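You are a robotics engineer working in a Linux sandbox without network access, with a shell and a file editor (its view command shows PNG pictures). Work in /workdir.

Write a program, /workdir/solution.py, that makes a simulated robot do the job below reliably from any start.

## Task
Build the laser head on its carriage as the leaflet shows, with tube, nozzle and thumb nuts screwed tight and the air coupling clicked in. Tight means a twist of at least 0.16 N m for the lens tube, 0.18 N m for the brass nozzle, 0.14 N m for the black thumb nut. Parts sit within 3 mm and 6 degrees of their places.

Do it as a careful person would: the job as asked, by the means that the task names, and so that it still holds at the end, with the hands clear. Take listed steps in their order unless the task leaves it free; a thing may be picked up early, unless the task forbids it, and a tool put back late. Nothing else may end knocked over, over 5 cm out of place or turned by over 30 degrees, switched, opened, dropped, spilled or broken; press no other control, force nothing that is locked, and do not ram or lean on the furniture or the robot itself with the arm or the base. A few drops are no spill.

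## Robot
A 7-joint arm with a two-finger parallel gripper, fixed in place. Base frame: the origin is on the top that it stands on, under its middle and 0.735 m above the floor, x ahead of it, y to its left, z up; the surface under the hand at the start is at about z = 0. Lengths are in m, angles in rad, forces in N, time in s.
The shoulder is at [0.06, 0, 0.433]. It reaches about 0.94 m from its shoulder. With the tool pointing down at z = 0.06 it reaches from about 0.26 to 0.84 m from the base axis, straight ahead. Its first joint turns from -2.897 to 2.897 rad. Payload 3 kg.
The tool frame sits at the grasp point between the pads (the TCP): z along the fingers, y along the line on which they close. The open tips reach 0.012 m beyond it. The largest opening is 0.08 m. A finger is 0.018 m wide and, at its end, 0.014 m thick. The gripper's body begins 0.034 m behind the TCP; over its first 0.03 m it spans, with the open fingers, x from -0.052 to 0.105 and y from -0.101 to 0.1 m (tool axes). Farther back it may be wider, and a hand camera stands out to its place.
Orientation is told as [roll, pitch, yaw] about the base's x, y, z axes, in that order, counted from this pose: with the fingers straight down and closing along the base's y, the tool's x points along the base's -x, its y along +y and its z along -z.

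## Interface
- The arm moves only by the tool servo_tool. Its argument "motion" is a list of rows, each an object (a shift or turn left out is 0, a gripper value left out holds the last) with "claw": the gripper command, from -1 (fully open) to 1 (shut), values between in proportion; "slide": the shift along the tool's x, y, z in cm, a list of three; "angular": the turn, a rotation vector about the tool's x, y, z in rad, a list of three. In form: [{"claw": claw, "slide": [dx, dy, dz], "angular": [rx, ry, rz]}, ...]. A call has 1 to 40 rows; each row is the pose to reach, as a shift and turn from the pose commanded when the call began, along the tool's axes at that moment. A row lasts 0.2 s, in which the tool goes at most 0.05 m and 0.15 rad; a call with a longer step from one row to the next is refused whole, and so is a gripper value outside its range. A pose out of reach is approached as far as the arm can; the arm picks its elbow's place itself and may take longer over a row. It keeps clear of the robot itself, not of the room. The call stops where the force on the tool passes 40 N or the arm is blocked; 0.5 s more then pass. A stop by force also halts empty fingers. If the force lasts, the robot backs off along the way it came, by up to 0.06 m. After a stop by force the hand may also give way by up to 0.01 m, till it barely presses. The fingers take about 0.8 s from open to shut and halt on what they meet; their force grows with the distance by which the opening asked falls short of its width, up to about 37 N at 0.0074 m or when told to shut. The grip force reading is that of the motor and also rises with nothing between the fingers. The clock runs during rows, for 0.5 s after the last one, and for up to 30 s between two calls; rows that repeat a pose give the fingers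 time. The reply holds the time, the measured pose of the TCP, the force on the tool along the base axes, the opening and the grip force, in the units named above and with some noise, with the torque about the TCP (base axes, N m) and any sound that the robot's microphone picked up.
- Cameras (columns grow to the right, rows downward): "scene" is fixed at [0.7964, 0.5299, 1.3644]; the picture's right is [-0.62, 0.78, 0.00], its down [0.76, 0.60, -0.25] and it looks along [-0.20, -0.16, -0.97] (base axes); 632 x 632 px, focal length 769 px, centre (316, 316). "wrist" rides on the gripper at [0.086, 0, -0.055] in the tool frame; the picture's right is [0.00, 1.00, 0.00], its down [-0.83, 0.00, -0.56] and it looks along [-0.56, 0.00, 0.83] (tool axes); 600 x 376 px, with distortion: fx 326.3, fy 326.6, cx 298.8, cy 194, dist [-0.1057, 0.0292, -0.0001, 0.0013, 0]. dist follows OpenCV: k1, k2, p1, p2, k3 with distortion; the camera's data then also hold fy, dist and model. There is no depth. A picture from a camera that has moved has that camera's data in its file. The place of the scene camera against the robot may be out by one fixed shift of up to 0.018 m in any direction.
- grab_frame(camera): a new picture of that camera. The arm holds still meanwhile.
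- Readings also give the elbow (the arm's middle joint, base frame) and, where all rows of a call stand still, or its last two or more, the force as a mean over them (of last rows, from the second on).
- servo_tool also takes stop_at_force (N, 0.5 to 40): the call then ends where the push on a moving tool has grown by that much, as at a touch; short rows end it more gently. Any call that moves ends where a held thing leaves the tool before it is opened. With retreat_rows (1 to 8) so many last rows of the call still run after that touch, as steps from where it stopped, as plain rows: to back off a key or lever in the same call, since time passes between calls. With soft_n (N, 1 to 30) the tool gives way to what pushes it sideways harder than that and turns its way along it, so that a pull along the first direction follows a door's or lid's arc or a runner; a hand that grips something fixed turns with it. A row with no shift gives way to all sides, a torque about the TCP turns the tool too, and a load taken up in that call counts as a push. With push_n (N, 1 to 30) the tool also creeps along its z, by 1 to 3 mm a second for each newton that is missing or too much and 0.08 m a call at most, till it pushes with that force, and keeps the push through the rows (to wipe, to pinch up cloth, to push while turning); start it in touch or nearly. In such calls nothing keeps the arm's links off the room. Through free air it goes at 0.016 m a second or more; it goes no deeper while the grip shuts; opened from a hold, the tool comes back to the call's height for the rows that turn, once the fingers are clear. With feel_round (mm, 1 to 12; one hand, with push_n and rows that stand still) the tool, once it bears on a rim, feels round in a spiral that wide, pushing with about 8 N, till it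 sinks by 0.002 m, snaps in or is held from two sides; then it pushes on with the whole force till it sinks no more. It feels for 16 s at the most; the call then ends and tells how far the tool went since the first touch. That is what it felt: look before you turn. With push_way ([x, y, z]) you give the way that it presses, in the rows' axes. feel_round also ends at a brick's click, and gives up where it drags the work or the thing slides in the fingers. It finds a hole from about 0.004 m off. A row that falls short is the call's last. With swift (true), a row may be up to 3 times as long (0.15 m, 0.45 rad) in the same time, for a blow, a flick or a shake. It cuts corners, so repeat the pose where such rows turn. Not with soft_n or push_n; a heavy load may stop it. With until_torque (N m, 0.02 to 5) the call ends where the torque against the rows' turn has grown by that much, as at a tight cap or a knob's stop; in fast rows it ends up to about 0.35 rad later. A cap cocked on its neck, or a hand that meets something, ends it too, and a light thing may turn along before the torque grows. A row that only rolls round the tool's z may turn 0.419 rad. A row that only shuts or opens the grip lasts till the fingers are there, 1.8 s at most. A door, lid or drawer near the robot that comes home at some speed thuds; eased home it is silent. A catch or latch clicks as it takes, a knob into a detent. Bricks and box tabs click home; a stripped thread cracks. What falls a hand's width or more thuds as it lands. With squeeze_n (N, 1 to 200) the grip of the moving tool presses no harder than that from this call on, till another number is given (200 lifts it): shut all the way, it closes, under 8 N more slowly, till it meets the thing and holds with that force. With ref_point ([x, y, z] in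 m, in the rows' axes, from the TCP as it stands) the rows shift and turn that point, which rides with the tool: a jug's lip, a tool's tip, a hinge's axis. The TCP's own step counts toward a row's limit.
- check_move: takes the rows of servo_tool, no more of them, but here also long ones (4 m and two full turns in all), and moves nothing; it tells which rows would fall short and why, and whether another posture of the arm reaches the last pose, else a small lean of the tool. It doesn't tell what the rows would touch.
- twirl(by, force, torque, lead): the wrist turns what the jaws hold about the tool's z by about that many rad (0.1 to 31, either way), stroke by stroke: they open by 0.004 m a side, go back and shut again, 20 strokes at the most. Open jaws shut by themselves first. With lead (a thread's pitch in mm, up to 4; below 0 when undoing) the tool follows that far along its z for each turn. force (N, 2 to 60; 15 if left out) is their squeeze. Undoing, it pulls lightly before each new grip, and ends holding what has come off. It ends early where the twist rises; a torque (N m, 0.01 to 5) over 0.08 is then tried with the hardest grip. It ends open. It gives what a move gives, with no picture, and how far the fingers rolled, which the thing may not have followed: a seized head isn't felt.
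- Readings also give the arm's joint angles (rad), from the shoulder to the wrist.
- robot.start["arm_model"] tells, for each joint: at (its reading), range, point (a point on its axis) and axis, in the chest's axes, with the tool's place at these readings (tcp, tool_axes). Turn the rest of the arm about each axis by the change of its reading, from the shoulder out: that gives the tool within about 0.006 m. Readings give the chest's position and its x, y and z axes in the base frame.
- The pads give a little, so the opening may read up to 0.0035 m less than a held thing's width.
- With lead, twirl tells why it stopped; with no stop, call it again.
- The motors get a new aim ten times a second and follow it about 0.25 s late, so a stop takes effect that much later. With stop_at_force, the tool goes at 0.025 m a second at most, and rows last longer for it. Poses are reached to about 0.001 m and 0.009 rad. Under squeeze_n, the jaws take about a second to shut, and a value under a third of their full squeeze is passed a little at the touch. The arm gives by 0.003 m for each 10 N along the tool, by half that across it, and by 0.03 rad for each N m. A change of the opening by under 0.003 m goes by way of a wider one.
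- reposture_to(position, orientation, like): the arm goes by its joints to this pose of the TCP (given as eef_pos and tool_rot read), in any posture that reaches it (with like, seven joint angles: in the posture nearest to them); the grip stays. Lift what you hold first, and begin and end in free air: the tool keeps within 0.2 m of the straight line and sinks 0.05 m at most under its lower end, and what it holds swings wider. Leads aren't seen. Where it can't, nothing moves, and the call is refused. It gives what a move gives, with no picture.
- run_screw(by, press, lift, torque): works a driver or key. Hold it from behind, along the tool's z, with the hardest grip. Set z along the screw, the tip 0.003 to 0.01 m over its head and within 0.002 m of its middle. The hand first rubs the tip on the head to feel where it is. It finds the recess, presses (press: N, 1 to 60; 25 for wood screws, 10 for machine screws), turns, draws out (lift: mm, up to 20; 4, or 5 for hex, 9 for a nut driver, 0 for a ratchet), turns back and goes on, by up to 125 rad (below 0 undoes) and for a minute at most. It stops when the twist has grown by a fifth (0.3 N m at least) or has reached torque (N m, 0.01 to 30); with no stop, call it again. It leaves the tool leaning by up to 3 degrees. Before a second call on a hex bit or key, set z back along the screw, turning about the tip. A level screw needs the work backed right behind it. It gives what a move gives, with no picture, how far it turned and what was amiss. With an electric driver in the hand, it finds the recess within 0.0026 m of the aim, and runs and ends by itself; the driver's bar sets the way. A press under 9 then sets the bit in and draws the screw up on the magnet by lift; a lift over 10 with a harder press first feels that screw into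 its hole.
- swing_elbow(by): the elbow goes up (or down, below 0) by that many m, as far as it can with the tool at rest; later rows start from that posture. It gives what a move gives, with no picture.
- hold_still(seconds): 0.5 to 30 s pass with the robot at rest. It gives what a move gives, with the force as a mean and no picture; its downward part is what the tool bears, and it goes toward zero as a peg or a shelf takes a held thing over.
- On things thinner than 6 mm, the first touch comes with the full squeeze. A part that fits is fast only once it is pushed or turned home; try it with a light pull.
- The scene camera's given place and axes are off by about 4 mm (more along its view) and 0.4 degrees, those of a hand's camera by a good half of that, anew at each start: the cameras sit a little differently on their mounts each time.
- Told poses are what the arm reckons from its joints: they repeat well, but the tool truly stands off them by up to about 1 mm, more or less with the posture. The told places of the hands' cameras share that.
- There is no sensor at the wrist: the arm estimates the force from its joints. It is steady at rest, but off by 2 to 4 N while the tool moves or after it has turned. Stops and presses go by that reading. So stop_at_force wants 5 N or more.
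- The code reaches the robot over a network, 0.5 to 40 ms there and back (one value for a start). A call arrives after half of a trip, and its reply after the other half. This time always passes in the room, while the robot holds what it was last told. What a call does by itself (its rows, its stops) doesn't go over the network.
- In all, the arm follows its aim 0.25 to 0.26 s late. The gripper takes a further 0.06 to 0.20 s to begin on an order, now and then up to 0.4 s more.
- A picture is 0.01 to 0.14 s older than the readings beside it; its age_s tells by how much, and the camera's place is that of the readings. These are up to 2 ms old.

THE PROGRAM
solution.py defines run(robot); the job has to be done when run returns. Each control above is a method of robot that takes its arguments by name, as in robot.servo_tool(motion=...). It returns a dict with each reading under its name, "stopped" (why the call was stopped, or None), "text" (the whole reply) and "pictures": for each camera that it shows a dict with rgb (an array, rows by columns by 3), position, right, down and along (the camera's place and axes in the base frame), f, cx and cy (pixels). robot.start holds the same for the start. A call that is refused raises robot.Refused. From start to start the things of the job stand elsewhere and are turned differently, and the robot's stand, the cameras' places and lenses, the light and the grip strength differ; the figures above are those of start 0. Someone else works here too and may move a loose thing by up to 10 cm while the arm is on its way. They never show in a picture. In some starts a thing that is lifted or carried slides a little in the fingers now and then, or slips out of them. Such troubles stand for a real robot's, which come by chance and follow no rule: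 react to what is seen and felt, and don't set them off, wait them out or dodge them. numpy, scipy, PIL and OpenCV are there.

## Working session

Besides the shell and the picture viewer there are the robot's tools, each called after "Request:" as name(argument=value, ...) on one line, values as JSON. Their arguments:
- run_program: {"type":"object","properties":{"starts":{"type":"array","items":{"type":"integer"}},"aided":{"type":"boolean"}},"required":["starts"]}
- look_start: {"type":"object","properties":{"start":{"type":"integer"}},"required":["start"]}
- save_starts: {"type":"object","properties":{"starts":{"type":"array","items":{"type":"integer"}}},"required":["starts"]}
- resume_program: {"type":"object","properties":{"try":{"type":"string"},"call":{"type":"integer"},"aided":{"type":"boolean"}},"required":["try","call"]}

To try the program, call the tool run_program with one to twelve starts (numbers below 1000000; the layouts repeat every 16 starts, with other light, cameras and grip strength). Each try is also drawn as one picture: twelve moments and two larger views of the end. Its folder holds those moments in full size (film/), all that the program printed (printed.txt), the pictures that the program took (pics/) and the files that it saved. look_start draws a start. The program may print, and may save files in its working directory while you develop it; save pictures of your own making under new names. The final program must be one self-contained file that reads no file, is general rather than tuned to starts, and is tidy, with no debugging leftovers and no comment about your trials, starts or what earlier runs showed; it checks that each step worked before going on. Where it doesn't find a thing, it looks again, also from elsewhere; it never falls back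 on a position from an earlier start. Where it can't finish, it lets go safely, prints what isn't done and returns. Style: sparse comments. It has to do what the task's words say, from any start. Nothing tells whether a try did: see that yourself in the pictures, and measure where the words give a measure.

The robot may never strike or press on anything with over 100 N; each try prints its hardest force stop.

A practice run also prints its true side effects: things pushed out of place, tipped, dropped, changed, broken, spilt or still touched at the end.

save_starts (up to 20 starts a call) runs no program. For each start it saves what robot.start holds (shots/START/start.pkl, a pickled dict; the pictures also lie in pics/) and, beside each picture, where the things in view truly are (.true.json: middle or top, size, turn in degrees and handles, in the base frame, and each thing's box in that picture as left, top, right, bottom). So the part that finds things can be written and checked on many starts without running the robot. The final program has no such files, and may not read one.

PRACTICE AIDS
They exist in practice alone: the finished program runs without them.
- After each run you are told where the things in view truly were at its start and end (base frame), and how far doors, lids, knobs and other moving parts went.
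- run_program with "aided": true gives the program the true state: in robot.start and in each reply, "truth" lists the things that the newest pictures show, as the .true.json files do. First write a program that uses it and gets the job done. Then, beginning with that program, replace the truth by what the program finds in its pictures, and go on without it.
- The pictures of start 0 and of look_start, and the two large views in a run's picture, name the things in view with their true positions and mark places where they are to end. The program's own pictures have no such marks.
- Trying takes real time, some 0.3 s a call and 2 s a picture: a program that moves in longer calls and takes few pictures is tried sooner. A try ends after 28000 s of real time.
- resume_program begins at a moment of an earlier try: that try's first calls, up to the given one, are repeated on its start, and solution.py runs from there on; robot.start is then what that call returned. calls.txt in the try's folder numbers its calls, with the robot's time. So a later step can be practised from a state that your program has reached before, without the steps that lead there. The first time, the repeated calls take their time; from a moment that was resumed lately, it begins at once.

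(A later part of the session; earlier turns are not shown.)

```bash
cd /workdir && wc -l src/*.py dev/*.py && cat dev/build.sh && cat src/10_base.py src/20_view.py src/30_carriage.py
```

```text
    81 src/10_base.py
   150 src/20_view.py
   133 src/30_carriage.py
    95 src/40_parts.py
   215 src/45_find.py
   134 src/50_room.py
   169 src/60_arm.py
   293 src/70_cell.py
   217 src/80_hand.py
    87 src/90_job.py
    42 dev/ba0.py
    27 dev/base0.py
    38 dev/base1.py
    25 dev/cam.py
    18 dev/collect.py
    25 dev/dbg.py
    20 dev/exp.py
    54 dev/geo.py
    55 dev/geo_t.py
    26 dev/lib.py
    31 dev/main.py
    17 dev/mkstate.py
    13 dev/sheet.py
    11 dev/state.py
    17 dev/t1.py
     5 dev/t2.py
    44 dev/t3.py
    26 dev/t4.py
    13 dev/t5.py
     9 dev/t6.py
    31 dev/t7.py
    39 dev/t8.py
    14 dev/t9.py
    11 dev/t_car.py
  2185 total
#!/bin/bash
# build.sh [extra files]: concatenates src into solution.py
cd /workdir; cat src/[0-9]*.py "$@" > solution.py; python3 -m py_compile solution.py && wc -l solution.py
"""Builds the laser head on its carriage in the order that the leaflet shows."""
from collections import namedtuple
from functools import lru_cache
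from itertools import compress

import cv2
import numpy as np
from scipy import ndimage, optimize
from scipy.spatial.transform import Rotation

MM = 0.001
UP = np.array([0.0, 0.0, 1.0])


# ---------------------------------------------------------------- geometry

def unit(v):
    return v / np.maximum(np.linalg.norm(v, axis=-1, keepdims=True), 1e-12)


def wrap(angle):
    return (angle + np.pi) % (2 * np.pi) - np.pi


def turn(vector):
    return cv2.Rodrigues(np.asarray(vector, float))[0]


def turn_z(angle):
    c, s = np.cos(angle), np.sin(angle)
    return np.array([[c, -s, 0], [s, c, 0], [0, 0, 1.0]])


def heading(angle):
    return np.array([np.cos(angle), np.sin(angle), 0.0])


def bearing(v):
    return float(np.arctan2(v[1], v[0]))


def at_height(p, z):
    return np.array([p[0], p[1], z])


def apart(a, b):
    return float(np.hypot(a[0] - b[0], a[1] - b[1]))


def circle(centre, radius, count):
    """Points and tangents of a level circle."""
    a = (np.arange(count) + 0.5) * 2 * np.pi / count
    out = np.c_[np.cos(a), np.sin(a), 0 * a]
    return np.asarray(centre) + radius * out, np.c_[-out[:, 1], out[:, 0], 0 * a]


def along_edges(corners, step, closed=True):
    """Points and tangents along a polygon."""
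    corners = np.asarray(corners, float)
    ends = np.roll(corners, -1, 0) if closed else corners[1:]
    points, tangents = [], []
    for a, b in zip(corners, ends):
        n = max(1, int(np.linalg.norm(b - a) / step))
        points.append(a + np.outer((np.arange(n) + 0.5) / n, b - a))
        tangents.append(np.tile(unit(b - a), (n, 1)))
    return np.vstack(points), np.vstack(tangents)


def octagon(x, y0, y1, cut, z):
    return np.array([[-x + cut, y0, z], [x - cut, y0, z], [x, y0 + cut, z], [x, y1 - cut, z],
                     [x - cut, y1, z], [-x + cut, y1, z], [-x, y1 - cut, z], [-x, y0 + cut, z]])


def behind_box(points, eye, low, high):
    """Which points the box hides from the eye."""
    d = eye - points
    d = np.where(np.abs(d) < 1e-9, 1e-9, d)
    a, b = (np.asarray(low) - points) / d, (np.asarray(high) - points) / d
    enter, leave = np.minimum(a, b).max(-1), np.maximum(a, b).min(-1)
    return (enter < leave) & (leave > 1e-3) & (enter < 1)


# ---------------------------------------------------------------- pictures

class View:
    """A picture with its camera; `fix` is the shift and turn that correct the camera's told place."""

    def __init__(self, picture, fix=None, hand=None):
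        self.rgb = picture["rgb"]
        self.size = np.array(self.rgb.shape[1::-1])
        self.focal = np.array([picture["f"], picture.get("fy", picture["f"])])
        self.centre = np.array([picture["cx"], picture["cy"]])
        self.dist = np.array(picture.get("dist", np.zeros(5)), float)
        self.told_eye = np.array(picture["position"], float)
        u, _, vt = np.linalg.svd(np.array([picture["right"], picture["down"], picture["along"]], float))
        self.told_axes = u @ vt
        self.hand = hand
        self.light = cv2.GaussianBlur((self.rgb.astype(np.float32) / 255) ** 2.2, (0, 0), 0.6)
        self.correct(np.zeros(6) if fix is None else fix)
        self.clear = np.ones(self.rgb.shape[:2], np.uint8)
        if hand is not None:
            self.mask_fingers()

    def correct(self, fix):
        self.eye = self.told_eye + fix[:3] @ self.told_axes
        self.axes = turn(fix[3:6]) @ self.told_axes

    def mask_fingers(self):
        tcp, axes, opening = self.hand
        sections = [(0.0135, 0.0105, 0.0155), (-0.011, 0.0105, 0.0165), (-0.034, 0.012, 0.029)]
        for side in (-1, 1):
            rings = [[[x, side * (opening / 2 + y), z] for x in (-wide, wide) for y in (-0.002, thick)]
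                     for z, wide, thick in sections]
            for a, b in zip(rings, rings[1:]):
                hull = cv2.convexHull(self.project(tcp + np.array(a + b) @ axes.T).astype(np.int32))
                cv2.fillConvexPoly(self.clear, hull, 0)

    def project(self, points):
        c = (np.asarray(points, float) - self.eye) @ self.axes.T
        depth = np.maximum(c[..., 2], 1e-3)
        x, y = np.clip(c[..., 0] / depth, -3, 3), np.clip(c[..., 1] / depth, -3, 3)
        k1, k2, p1, p2, k3 = self.dist
        r2 = x * x + y * y
        gain = 1 + r2 * (k1 + r2 * (k2 + r2 * k3))
        u = x * gain + 2 * p1 * x * y + p2 * (r2 + 2 * x * x)
        v = y * gain + 2 * p2 * x * y + p1 * (r2 + 2 * y * y)
        return np.stack([u, v], -1) * self.focal + self.centre

    def rays(self, pixels):
        flat = ((np.asarray(pixels, float) - self.centre) / self.focal).reshape(-1, 1, 2)
        ideal = cv2.undistortPoints(flat, np.eye(3), self.dist).reshape(-1, 2)
        return unit(np.c_[ideal, np.ones(len(ideal))] @ self.axes)

    def on_level(self, pixels, z):
        d = self.rays(pixels)
        return self.eye + d * ((z - self.eye[2]) / np.minimum(d[:, 2], -1e-3))[:, None]

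    def shows(self, pixels, border=3):
        inside = ((pixels >= border) & (pixels < self.size - border)).all(-1)
        u, v = np.moveaxis(np.clip(pixels, 0, self.size - 1).astype(int), -1, 0)
        return inside & (self.clear[v, u] > 0)

    def pixel_size(self, point):
        return (point - self.eye) @ self.axes[2] / self.focal[0]


def sample(image, pixels, border=cv2.BORDER_REPLICATE):
    pixels = pixels.astype(np.float32)
    return cv2.remap(image, pixels[..., 0], pixels[..., 1], cv2.INTER_LINEAR, borderMode=border)


def edge_profiles(view, points, tangents, reach):
    """Contrast across projected model edges, from -reach to reach pixels."""
    pixels = view.project(points)
    way = unit(view.project(points + 1e-4 * tangents) - pixels)
    normal = np.c_[-way[:, 1], way[:, 0]]
    steps = np.arange(-reach - 1.0, reach + 1.01, 0.5)
    line = pixels[:, None] + steps[None, :, None] * normal[:, None]
    values = sum(sample(view.light, line + k * way[:, None]) for k in (-1, 0, 1)) / 3
    rise = np.linalg.norm(values[:, 2:] - values[:, :-2], axis=-1)
    return pixels, normal, steps[1:-1], rise, rise / (np.linalg.norm(values[:, 1:-1], axis=-1) + 0.04)


def match_edges(view, points, tangents, reach):
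    """For each model point the picture's edge beside it, and how clear that is."""
    pixels, normal, steps, rise, contrast = edge_profiles(view, points, tangents, reach)
    peaks = (rise[:, 1:-1] >= rise[:, :-2]) & (rise[:, 1:-1] > rise[:, 2:])
    merit = peaks * np.sqrt(contrast[:, 1:-1]) * np.exp(-0.5 * (steps[1:-1] / (0.7 * reach)) ** 2)
    rows, best = np.arange(len(points)), merit.argmax(1) + 1
    a, b, c = (rise[rows, best + k] for k in (-1, 0, 1))
    offset = steps[best] + 0.25 * np.clip((a - c) / np.minimum(a - 2 * b + c, -1e-9), -1, 1)
    weight = np.clip((contrast[rows, best] - 0.025) / 0.09, 0, 1) * (merit.max(1) > 0) * view.shows(pixels)
    return pixels + offset[:, None] * normal, normal, weight


def fit_edges(views, outline, place, start, spread, reaches):
    """Moves a model till its edges lie on those of the views.

    outline(x, view) gives visible edge points and tangents in the model's frame, place(x, view) that frame.
    Returns the parameters and, for each view, the share of the edges that were found.
    """
    start, spread = np.asarray(start, float), np.asarray(spread, float)
    x, shares = start.copy(), [0.0] * len(views)
    for reach in reaches:
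        matches = []
        for k, view in enumerate(views):
            origin, axes = place(x, view)
            points, tangents = outline(x, view)
            seen = view.shows(view.project(origin + points @ axes.T))
            if seen.sum() >= 6:
                found = match_edges(view, origin + points[seen] @ axes.T, tangents[seen] @ axes.T, reach)
                matches.append((k, points[seen]) + found)
        if not matches:
            break

        def misses(y):
            out = []
            for k, points, target, normal, _ in matches:
                origin, axes = place(y, views[k])
                out.append(((views[k].project(origin + points @ axes.T) - target) * normal).sum(1))
            return out

        miss = np.concatenate(misses(x))
        slope = np.stack([np.concatenate(misses(x + d)) - miss for d in np.diag(spread) * 1e-3], 1) * 1e3
        clarity = np.concatenate([m[4] for m in matches])
        step = np.zeros(len(x))
        for scale in (0.6, 0.4, 0.3, 0.3):
            weight = clarity / (1 + ((miss + slope @ step) / max(0.45, scale * reach)) ** 2) ** 2
            normal_matrix = slope.T @ (slope * weight[:, None]) + np.eye(len(x))
            step = -np.linalg.solve(normal_matrix, slope.T @ (weight * miss) + (x - start) / spread)
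        x = x + step * spread
        for match, left in zip(matches, misses(x)):
            shares[match[0]] = float(np.mean(match[4] * (np.abs(left) < 0.9)))
    for view in views:
        place(x, view)
    return x, shares


def level_map(view, image, low, shape, step, z):
    """The image as seen from above on the level z (rows run along y), and where it is known."""
    x, y = np.meshgrid(low[0] + step * np.arange(shape[0]), low[1] + step * np.arange(shape[1]))
    points = np.stack([x, y, np.full_like(x, z)], -1)
    pixels = view.project(points)
    return sample(image, pixels), view.shows(pixels, 1) & ((points - view.eye) @ view.axes[2] > 0.03)


def tints(light):
    """Log ratios red/green and blue/green, and log brightness."""
    logs = np.log(light + 0.003)
    return np.stack([logs[..., 0] - logs[..., 1], logs[..., 2] - logs[..., 1], logs[..., 1]], -1)


# ---------------------------------------------------------------- the carriage
# Its frame: origin on the bench under its middle, x to the right and y to the back as the leaflet draws it.

BASE = octagon(0.085, -0.0795, 0.0795, 0.0095, 0.008)
PLATE = octagon(0.064, -0.056, 0.058, 0.009, 0.0335)
BLOCK = octagon(0.058, 0.0, 0.052, 0.003, 0.060)
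STUDS = [(-0.038, -0.034), (0.038, -0.034)]
SLOT, BOSS, POINTER_HOLE, AIR_HOLE = (-0.044, 0.026), (0.0, 0.026), (0.044, 0.039), (0.044, 0.013)
STUD_TOP = 0.066
CAMERA_SPREAD = np.array([0.003, 0.003, 0.004, 0.004, 0.004, 0.004])


def carriage_outline(eye, bare=True):
    """The carriage's edges that show from the eye."""
    pieces = []
    for corners, only_far in ((BASE, True), (PLATE, True), (BLOCK, False)):
        points, tangents = along_edges(corners, 0.004)
        far = ((eye - points) * np.cross(tangents, UP)).sum(1) < 0
        pieces.append((points[far | (not only_far)], tangents[far | (not only_far)]))
    pieces += [circle((a * 0.074, b * 0.066, 0.0083), 0.005, 16) for a in (-1, 1) for b in (-1, 1)]
    if bare:
        pieces.append(circle((*BOSS, 0.068), 0.007, 24))
    points, tangents = (np.vstack(z) for z in zip(*pieces))
    hidden = behind_box(points, eye, (-0.059, -0.001, 0.034), (0.059, 0.053, 0.0595)) & (points[:, 2] < 0.05)
    hidden |= behind_box(points, eye, (-0.066, -0.058, 0.02), (0.066, 0.06, 0.034)) & (points[:, 2] < 0.02)
    return points[~hidden], tangents[~hidden]


def fit_carriage(views, pose, spread, reaches, fix=None, fix_spread=None, bare=True):
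    """Refines the carriage's pose (x, y, z, yaw) and, with fix_spread, the camera's correction as well."""
    def place(x, view):
        if fix_spread is not None:
            view.correct(x[4:])
        return x[:3], turn_z(x[3])

    def outline(x, view):
        return carriage_outline((view.eye - x[:3]) @ turn_z(x[3]), bare)

    if fix_spread is not None:
        pose, spread = np.r_[pose, fix], np.r_[spread, fix_spread]
    return fit_edges(views, outline, place, pose, spread, reaches)


def lock_on_carriage(view, pose, steps):
    """The carriage's pose as this view alone has it, sought so many steps to each side of the given one."""
    shifts = sorted(np.ndindex(2 * steps + 1, 2 * steps + 1), key=lambda s: np.hypot(s[0] - steps, s[1] - steps))
    best = (pose, 0.0)
    for shift in shifts:
        start = pose + np.r_[0.007 * (np.array(shift) - steps), 0, 0]
        found, (share,) = fit_carriage([view], start, (0.01, 0.01, 0.005, 0.03), (8, 5, 3, 3, 2, 2))
        best = max(best, (found, share), key=lambda fit: fit[1])
        if share > 0.8:
            break
    return best


def reconcile(views, sightings, pose, fix):
    """The carriage's pose and the camera's correction that agree with the corners as each view shows them."""
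    def misses(x):
        for view in views:
            view.correct(x[4:])
        off = [view.project(carriage_corners(x)) - seen for view, seen in zip(views, sightings)]
        return np.r_[np.ravel(off), x[4:] / CAMERA_SPREAD, x[2] / 0.0001]

    x = optimize.least_squares(misses, np.r_[pose, fix], x_scale=0.001).x
    misses(x)
    return x[:4], x[4:]


def carriage_corners(pose):
    return pose[:3] + np.vstack([BASE, BLOCK])[::2] @ turn_z(pose[3]).T


def bench_tint(view):
    """The tint of the green bench: the commonest green one."""
    tint = tints(view.light)[view.clear > 0]
    green = tint[(tint[:, 0] < -0.25) & (tint[:, 1] < 0.1) & (tint[:, 2] > -4)]
    return np.median(green, 0) if len(green) > 500 else np.array([-0.7, -0.45, -1.5])


def guess_carriage(view):
    """The carriage's pose from one wide view and the share of its edges found there."""
    step, low, shape, half = 0.004, (-0.3, -0.9), (330, 450), 32
    tint = tints(cv2.GaussianBlur(view.light, (0, 0), 0.8)) - bench_tint(view)
    teal = np.clip((tint[..., 1] - 0.12) / 0.3, 0, 1) * np.clip((tint[..., 1] - tint[..., 0] - 0.15) / 0.4, 0, 1)
    green = np.clip(1.5 - np.hypot(tint[..., 0] / 0.45, tint[..., 1] / 0.22), 0, 1)
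    maps = []
    for image in (teal, green):
        level, known = level_map(view, image.astype(np.float32), low, shape, step, 0.008)
        maps.append(level * known)
    blob = cv2.blur(maps[0], (45, 45)) * np.minimum(cv2.blur(maps[1], (75, 75)), 0.3)
    guesses = []
    for row, column in peaks_of(blob, 3, 30):
        centre = np.array([low[0] + column * step, low[1] + row * step, 0.0])
        windows = [cv2.getRectSubPix(m, (2 * half + 41, 2 * half + 41), (float(column), float(row))) for m in maps]
        for yaw in np.radians(np.arange(0, 360, 5)):
            def drawn(*outlines):
                points = np.vstack(outlines) @ turn_z(yaw).T
                eye = view.eye - centre
                points = eye + (points - eye) * ((0.008 - eye[2]) / (points[:, 2] - eye[2]))[:, None]
                mask = np.zeros((2 * half + 1, 2 * half + 1), np.float32)
                hull = cv2.convexHull(np.round((points[:, :2] / step + half) * 16).astype(np.int32))
                return cv2.fillConvexPoly(mask, hull, 1.0, shift=4)

            base, around = drawn(BASE), drawn(BASE * (1.18, 1.18, 1))
            body = np.maximum(drawn(PLATE, PLATE * (1, 1, 0.7)), drawn(BLOCK, BLOCK * (1, 1, 0.55)))
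            rim, outside = base * (1 - body), around * (1 - base) * (1 - body)
            weights = (rim / rim.sum() - 0.5 * body / body.sum() - 0.5 * outside / outside.sum(),
                       0.5 * outside / outside.sum() - 0.5 * body / body.sum() - 0.2 * rim / rim.sum())
            score = sum(cv2.matchTemplate(w, t, cv2.TM_CCORR) for w, t in zip(windows, weights))
            _, best, _, (du, dv) = cv2.minMaxLoc(score)
            guesses.append((best, centre[0] + (du - 20) * step, centre[1] + (dv - 20) * step, 0.0, yaw))
    tried, results = [], []
    for _, *pose in sorted(guesses, reverse=True):
        if len(tried) < 8 and all(apart(pose, t) > 0.04 or abs(wrap(pose[3] - t[3])) > 0.3 for t in tried):
            tried.append(pose)
            pose, (share,) = fit_carriage([view], pose, (0.01, 0.01, 0.004, 0.1), (5, 4, 3, 2, 2))
            results.append((share, pose))
    share, pose = max(results, key=lambda r: r[0], default=(0.0, None))
    return pose, share


def peaks_of(image, count, radius):
    image, found = image.copy(), []
    for _ in range(count):
        row, column = np.unravel_index(image.argmax(), image.shape)
        if image[row, column] <= 0:
            break
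        found.append((row, column))
        image[max(row - radius, 0):row + radius, max(column - radius, 0):column + radius] = 0
    return found
```

```bash
cd /workdir && cat src/40_parts.py src/45_find.py
```

```text
# ---------------------------------------------------------------- the parts

RED, BLUE, BRASS, WHITE, BLACK, STEEL = range(1, 7)


class Shape:
    """A part's body, standing on its foot; sizes are given in mm."""
    radius = height = 0.0
    symmetric = False

    def material(self, points):
        raise NotImplementedError

    def trace(self, starts, ways, first, last):
        """The first material on each ray, or 0."""
        found = self.material(starts[..., None, :] + np.arange(first, last, 0.7 * MM)[:, None] * ways[..., None, :])
        return np.take_along_axis(found, (found > 0).argmax(-1)[..., None], -1)[..., 0]

    def visible(self, points, tangents, eye):
        free = self.trace(points, unit(eye - points), 1.6 * MM, np.hypot(2 * self.radius, self.height)) == 0
        return points[free], tangents[free]


class Turned(Shape):
    """Bands (z0, z1, r0, r1, material) round an axis, later ones over earlier ones, and the edges (z, r) that show."""
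    CELL = 0.25

    def __init__(self, bands, edges, symmetric=False):
        self.radius = max(max(band[2:4]) for band in bands) * MM
        self.height = max(band[1] for band in bands) * MM
        self.bands = [band for band in bands if band[4] and band[1] - band[0] > 2]
        self.edges, self.symmetric = edges, symmetric
        z, r = np.mgrid[-0.5:self.height / MM / self.CELL + 1, 0.5:self.radius / MM / self.CELL + 1] * self.CELL
        self.table = np.zeros(z.shape, np.uint8)
        for z0, z1, r0, r1, material in bands:
            self.table[(z > z0) & (z < z1) & (r < r0 + (r1 - r0) * (z - z0) / (z1 - z0))] = material

    def material(self, points):
        rows = np.clip(points[..., 2] / (self.CELL * MM) + 1, 0, len(self.table) - 1).astype(int)
        columns = np.minimum(np.hypot(points[..., 0], points[..., 1]) / (self.CELL * MM), self.table.shape[1] - 1)
        return self.table[rows, columns.astype(int)]

    def outline(self, eye):
        pieces = [circle((0, 0, z * MM), r * MM, int(12 + 3 * r)) for z, r in self.edges]
        for z0, z1, r0, r1, material in self.bands:
            cosine = (r0 + (r1 - r0) * (eye[2] / MM - z0) / (z1 - z0)) * MM / max(np.hypot(*eye[:2]), 1e-6)
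            if abs(cosine) < 0.97:
                for side in (-1, 1):
                    out = heading(bearing(eye) + side * np.arccos(cosine))
                    pieces.append(along_edges([(r0 * out + z0 * UP) * MM, (r1 * out + z1 * UP) * MM], 0.002, False))
        return self.visible(*(np.vstack(z) for z in zip(*pieces)), eye)


class Slide(Shape):
    """The mirror slide; its arrow points along x."""
    radius, height = 16 * MM, 36 * MM
    CORNERS = np.array([[6, -15, 0], [6, 15, 0], [0, 15, 0], [-6, 9, 0], [-6, -15, 0]]) * MM
    ARROW = np.array([[4.7, -2, 36], [-3.3, 4, 36], [-3.3, -8, 36]]) * MM

    def material(self, points):
        x, y, z = np.moveaxis(points / MM, -1, 0)
        inside = (np.abs(x) < 6) & (np.abs(y) < 15) & (y - x < 15) & (z > 0) & (z < 36)
        arrow = (z > 35) & (x > -3.3) & (np.abs(y + 2) < 0.75 * (4.7 - x))
        mirror = (x > 5) & (np.hypot(y, z - 12) < 8)
        return inside * np.where(arrow, WHITE, np.where(mirror, BRASS, BLUE))

    def outline(self, eye):
        top = self.CORNERS + self.height * UP
        pieces = [along_edges(corners, 0.002) for corners in (self.CORNERS, top, self.ARROW)]
        pieces += [along_edges(ends, 0.003, False) for ends in zip(self.CORNERS, top)]
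        return self.visible(*(np.vstack(z) for z in zip(*pieces)), eye)


SHAPES = {
    "spacer": Turned([(0, 10, 8, 8, STEEL), (0.8, 9.2, 5, 5, BLACK), (0, 10, 4.4, 4.4, 0)],
                     [(0.6, 7.95), (9.8, 7.9), (0.4, 4.4), (9.6, 4.4)], True),
    "wheel": Turned([(0, 3.2, 12.5, 15, WHITE), (3.2, 8.3, 15, 15, WHITE), (8.3, 11.5, 15, 12.5, WHITE),
                     (0, 11.5, 7.7, 7.7, STEEL), (0.8, 10.7, 5, 5, BLACK), (0, 11.5, 4.4, 4.4, 0)],
                    [(3.2, 14.9), (8.3, 14.9), (0, 7.7), (11.5, 7.7), (0.2, 4.8), (11.3, 4.8)], True),
    "nut": Turned([(0, 4, 7, 7, BLACK), (3.8, 13, 12, 12, BLACK), (0, 13, 3.7, 3.7, 0)], [(3.8, 11.8), (13, 11.85)]),
    "pointer": Turned([(0, 34, 6, 6, BRASS), (33, 34, 4, 4, RED)], [(0.9, 5.9), (33.9, 6), (34, 4)]),
    "coupling": Turned([(0, 10.5, 4, 4, STEEL), (10.5, 21, 7.5, 7.5, STEEL), (21, 29, 7, 7, BLUE), (26, 29, 3, 3, 0)],
                       [(0.8, 3.9), (10.8, 7.4), (21, 7.2), (28.8, 6.9), (29, 3)]),
    "slide": Slide(),
    "tube": Turned([(0, 8, 14.6, 14.6, BLACK), (8, 28, 15, 15, BLACK), (28, 36, 13.8, 13.8, STEEL),
                    (27, 35.2, 11.5, 11.5, BLACK), (0, 36, 8.5, 8.5, 0), (24, 36, 10.5, 10.5, 0)],
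                   [(0.3, 14.8), (34.8, 13.7), (36, 10.3)]),
    "lens": Turned([(0, 5.3, 10, 10, BRASS), (5.3, 15, 8.1, 8.1, BRASS), (12, 15, 7, 7, 0)],
                   [(0, 10), (5.3, 10), (14.6, 8)]),
    "ring": Turned([(0, 8.5, 12.4, 12.4, RED), (0, 8.5, 9, 9, 0)],
                   [(0.4, 12.35), (8.3, 12.35), (0.4, 9.1), (8.1, 9.1)], True),
    "nozzle": Turned([(0, 15, 17.5, 17.5, BRASS), (15, 41, 17, 2.8, BRASS), (0, 14, 14, 14, 0)],
                     [(0, 17.5), (15, 17.6), (40.8, 2.9)]),
}


class Part:
    """A part at some place; `axes` are those of its shape, `middle` lies half way up it."""

    def __init__(self, kind, middle, axes, rest="upright"):
        self.kind, self.shape, self.middle, self.axes, self.rest = kind, SHAPES[kind], middle, axes, rest
        self.likeness = self.share = self.votes = 0.0
        self.grain = 1.0

    @property
    def foot(self):
        return self.middle - self.axes[:, 2] * self.shape.height / 2

    def solid(self):
        if self.kind == "slide":
            return Box(self.foot, self.axes, (-0.006, -0.015, 0), (0.006, 0.015, self.shape.height))
        return Cylinder(self.foot, self.shape.radius, self.shape.height, self.axes[:, 2])

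    def fit(self, views, freedoms, reaches, hidden=None):
        """Moves the part onto its edges; each freedom is a likely shift and turn about its middle."""
        middle, axes, freedoms = self.middle, self.axes, np.array(freedoms, float)

        def place(x, view):
            change = x @ freedoms
            self.middle, self.axes = middle + change[:3], turn(change[3:]) @ axes
            return self.foot, self.axes

        def outline(x, view):
            foot, frame = place(x, view)
            points, tangents = self.shape.outline((view.eye - foot) @ frame)
            shown = ~hidden(foot + points @ frame.T, view.eye) if hidden else slice(None)
            return points[shown], tangents[shown]

        _, shares = fit_edges(views, outline, place, np.zeros(len(freedoms)), np.ones(len(freedoms)), reaches)
        self.share = float(np.mean([share * min(1, self.shown(view, hidden) / 0.8)
                                    for share, view in zip(shares, views)]))
        return self

    def outline(self, eye, scale=1.0):
        points = self.foot + self.shape.outline((eye - self.foot) @ self.axes)[0] @ self.axes.T
        return self.middle + scale * (points - self.middle)

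    def shown(self, view, hidden=None):
        """How much of its outline the view can show."""
        points = self.outline(view.eye)
        return float(np.mean(view.shows(view.project(points)) & (~hidden(points, view.eye) if hidden else True)))

    @property
    def trust(self):
        return self.share + 0.5 * self.likeness - 100 * self.grain

    def settle(self, views, reaches, hidden=None):
        """Fits the part as it rests on a level surface."""
        freedoms = [(0.004, 0, 0, 0, 0, 0), (0, 0.004, 0, 0, 0, 0)]
        if self.kind == "slide" or self.rest == "lying":
            freedoms.append((0, 0, 0, 0, 0, 0.2))
        if self.kind != "slide" and self.rest == "lying":
            freedoms.append((0, 0, 0, *0.03 * unit(np.cross(UP, self.axes[:, 2]))))
        return self.fit(views, freedoms, reaches, hidden)


def resting_poses(kind):
    """The ways in which a part can rest: a name, its axes, the height of its middle, and the yaws that differ."""
    shape, quarter = SHAPES[kind], np.pi / 2
    around = np.radians(np.arange(0, 360, 20))
    standing = around if kind == "slide" else [0.0]
    poses = [("upright", np.eye(3), shape.height / 2, standing)]
    if not shape.symmetric:
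        poses.append(("inverted", turn((0, np.pi, 0)), shape.height / 2, standing))
    if kind == "slide":
        poses += [("lying", turn((0, s * quarter, 0)), 0.006, around) for s in (-1, 1)]
        poses += [("lying", turn((s * quarter, 0, 0)), 0.015, around) for s in (-1, 1)]
    else:
        poses.append(("lying", turn((0, quarter, 0)), shape.radius, around[:9] if shape.symmetric else around))
    return poses


# How much a pixel's look speaks for a material, against its being background.
#                     green shade  red  blue  brass white grey  dark  teal
SPEAKS_FOR = np.array([[0.5, 0.3, -0.5, -0.5, -0.5, -0.3, -0.2, -0.6, 0.1],
                       [-2.0, -2.0, 2.0, -2.0, -0.7, -1.0, -1.5, -1.0, -2.0],
                       [-2.0, -1.2, -2.0, 2.0, -2.0, -0.8, -0.8, -0.5, 0.2],
                       [-2.0, -1.0, -0.3, -2.0, 2.0, -0.5, -0.8, -0.8, -2.0],
                       [-2.0, -2.0, -2.0, -2.0, -1.5, 1.6, 0.6, -2.0, -2.0],
                       [-2.0, -0.6, -2.0, -1.5, -1.2, -1.0, 0.2, 1.8, -1.0],
                       [-0.5, 0.3, -2.0, -1.5, -1.2, 0.8, 1.0, 0.3, -0.5]], np.float32)
CUES = [((2,), ("ring", "pointer")), ((3,), ("slide", "coupling")), ((4,), ("pointer", "lens", "nozzle", "slide")),
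        ((5,), ("wheel", "spacer")), ((6, 7), ("nut", "tube", "spacer", "coupling", "wheel"))]


def ramp(value, low, high):
    return np.clip((value - low) / (high - low), 0, 1)


def looks(view):
    """Sorts the pixels, softly, into the looks of SPEAKS_FOR."""
    red, blue, light = np.moveaxis(tints(view.light) - bench_tint(view), -1, 0)
    bench = ((np.hypot(red, blue) < 0.3) & (view.clear > 0)).astype(np.float32)
    light = light - cv2.blur(light * bench, (91, 91)) / (cv2.blur(bench, (91, 91)) + 0.01)
    tests = {2: ramp(red + np.minimum(blue, 0), 0.9, 1.5), 3: ramp(blue, 0.75, 1.15) * ramp(-red, -0.5, 0),
             4: ramp(red - 2 * blue, 0.7, 1.5) * ramp(-blue, 0.05, 0.35), 8: ramp(blue - red, 0.6, 1.0),
             7: ramp(-light, 1.5, 2.5)}
    neutral = ramp(red + 0.5 * blue, 0.25, 0.55)
    tests.update({5: neutral * ramp(light, -0.1, 0.5), 6: neutral, 1: ramp(-light, 0.3, 0.9), 0: 1.0})
    layers, left = np.zeros(red.shape + (9,), np.float32), view.clear.astype(np.float32)
    for index, test in tests.items():
        layers[..., index] = left * test
        left = left - layers[..., index]
    return layers


def sight_axes(slope):
    """Right, up and toward the eye, for an eye that lies along x at this elevation."""
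    return np.array([[0, 1, 0], [-np.sin(slope), 0, np.cos(slope)], [np.cos(slope), 0, np.sin(slope)]])


@lru_cache(maxsize=30000)
def template(kind, pose, yaw, slope, distance, cell):
    """Masks of the part's materials, and of its surroundings, as the eye sees them."""
    shape, sight = SHAPES[kind], sight_axes(slope)
    axes, size = turn_z(yaw) @ resting_poses(kind)[pose][1], np.hypot(shape.radius, shape.height / 2)
    count = int((1.1 * size + 0.003) / cell) + 1
    steps = np.arange(-count, count + 1) * cell
    plane = steps[None, :, None] * sight[0] + steps[:, None, None] * sight[1]
    ways = unit(plane - distance * sight[2]) @ axes
    labels = shape.trace(plane @ axes + shape.height / 2 * UP, ways, -size, size)
    around = ndimage.binary_dilation(labels > 0, np.ones((3, 3)), max(1, round(0.003 / cell))) & (labels == 0)
    masks = [(0, around)] + [(m, labels == m) for m in np.unique(labels) if m]
    return [(m, mask.astype(np.float32)) for m, mask in masks]


def cue_spots(view, layers):
    """Places where some material stands out, with the kinds of part that have it."""
    def grid(low, high, step):
        x, y = np.meshgrid(np.arange(low[0], high[0], step), np.arange(low[1], high[1], step))
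        points = np.stack([x, y, np.full_like(x, 0.012)], -1)
        pixels = view.project(points)
        return points, pixels, view.shows(pixels) & (view.pixel_size(points) < 0.0021)

    points, _, known = grid((-0.3, -1.0), (1.1, 1.0), 0.02)
    if not known.any():
        return
    points, pixels, known = grid(points[known].min(0) - 0.03, points[known].max(0) + 0.03, 0.002)
    for indices, kinds in CUES:
        level = sample(cv2.GaussianBlur(layers[..., indices].sum(-1), (0, 0), 0.8), pixels) * known
        stands_out = np.maximum(*(cv2.GaussianBlur(level, (0, 0), s) - cv2.GaussianBlur(level, (0, 0), 3 * s)
                                  for s in (1.6, 4.0)))
        peaks = (stands_out > 0.13) & (stands_out >= cv2.dilate(stands_out, np.ones((9, 9)))) & known
        for point in points[peaks][np.argsort(-stands_out[peaks])]:
            yield point, kinds


def match_kind(view, support, spot, kind, ground, fallen):
    """This kind of part round the spot: for each way of resting the best match, with its weight of evidence."""
    shape, to_eye = SHAPES[kind], view.eye - spot
    azimuth, distance = bearing(to_eye), np.linalg.norm(to_eye)
    slope = round(np.arcsin(to_eye[2] / distance) / 0.08) * 0.08
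    sight = sight_axes(slope) @ turn_z(azimuth).T
    size = np.hypot(shape.radius, shape.height / 2)
    cell = round(max(size / 13, 0.7 * view.pixel_size(spot)) / 0.0002) * 0.0002
    steps = np.arange(-int((2 * size + 0.005) / cell), int((2 * size + 0.005) / cell) + 1) * cell
    plane = spot + steps[None, :, None] * sight[0] + steps[:, None, None] * sight[1]
    pixels = view.project(plane)
    shown = view.shows(pixels, 0) & ~ground.hidden(plane + 0.012 * sight[2], view.eye)
    windows = [sample(layer, pixels) * shown.astype(np.float32) for layer in support]
    best = {}
    for pose, (rest, axes, height, yaws) in enumerate(resting_poses(kind)):
        for yaw in yaws if fallen or rest != "lying" else ():
            masks = template(kind, pose, yaw, slope, 1.3 ** round(np.log(distance) / np.log(1.3)), cell)
            score = sum(cv2.matchTemplate(windows[m], mask, cv2.TM_CCORR) for m, mask in masks)
            _, top, _, (u, v) = cv2.minMaxLoc(score)
            if top * cell ** 2 > best.get(rest, (0,))[0]:
                half = len(masks[0][1]) // 2
                middle = ground.land(view.eye, plane[v + half, u + half] - view.eye, height)
                part = Part(kind, middle, turn_z(azimuth + yaw) @ axes, rest)
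                part.likeness = top / sum(mask.sum() * SPEAKS_FOR[m].max() for m, mask in masks)
                best[rest] = (top * cell ** 2, part)
    return [match for match in best.values() if match[0] > 0.75 * max(other[0] for other in best.values())]


def find_parts(view, ground, fallen=False, expected=()):
    """The parts that the view shows, each with how well its colours and edges agree."""
    layers = looks(view)
    support = [np.ascontiguousarray(layer) for layer in np.moveaxis(layers @ SPEAKS_FOR.T, -1, 0)]
    spots = [(part.middle, [part.kind]) for part in expected if view.shows(view.project(part.middle))]
    spots += [(ground.land(view.eye, spot - view.eye, 0.012), kinds) for spot, kinds in cue_spots(view, layers)]
    matches, tried = [], []
    for spot, kinds in spots:
        if not ground.may_hold(spot, fallen) or ground.hidden(spot + 0.004 * UP, view.eye):
            continue
        for kind in kinds:
            if any(other == kind and apart(spot, place) < 0.6 * SHAPES[kind].radius for other, place in tried):
                continue
            tried.append((kind, spot))
            for weight, part in match_kind(view, support, spot, kind, ground, fallen):
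                if part.likeness > 0.2 and ground.may_hold(part.middle, fallen):
                    part.grain = view.pixel_size(part.middle)
                    if part.settle([view], (4, 3, 2, 2) if part.grain < MM else (2, 2), ground.hidden).trust > 0.5:
                        matches.append((weight * part.share * (1.0 if part.rest == "upright" else 0.88), part))
    parts = []
    for _, part in sorted(matches, key=lambda match: -match[0]):
        if not any(overlap(part, other, view.eye) for other in parts):
            parts.append(part)
    return parts


def overlap(part, other, eye):
    """Whether the part, seen from the eye, is only a piece of the other."""
    line = part.middle + np.outer(np.arange(-0.04, 0.04, 0.002), unit(part.middle - eye))
    return other.solid().distance(line).min() < 0.001 or collide(part, other)


def collide(part, other):
    return other.solid().distance(part.middle) < 0.6 * min(part.shape.radius, part.shape.height / 2)
```

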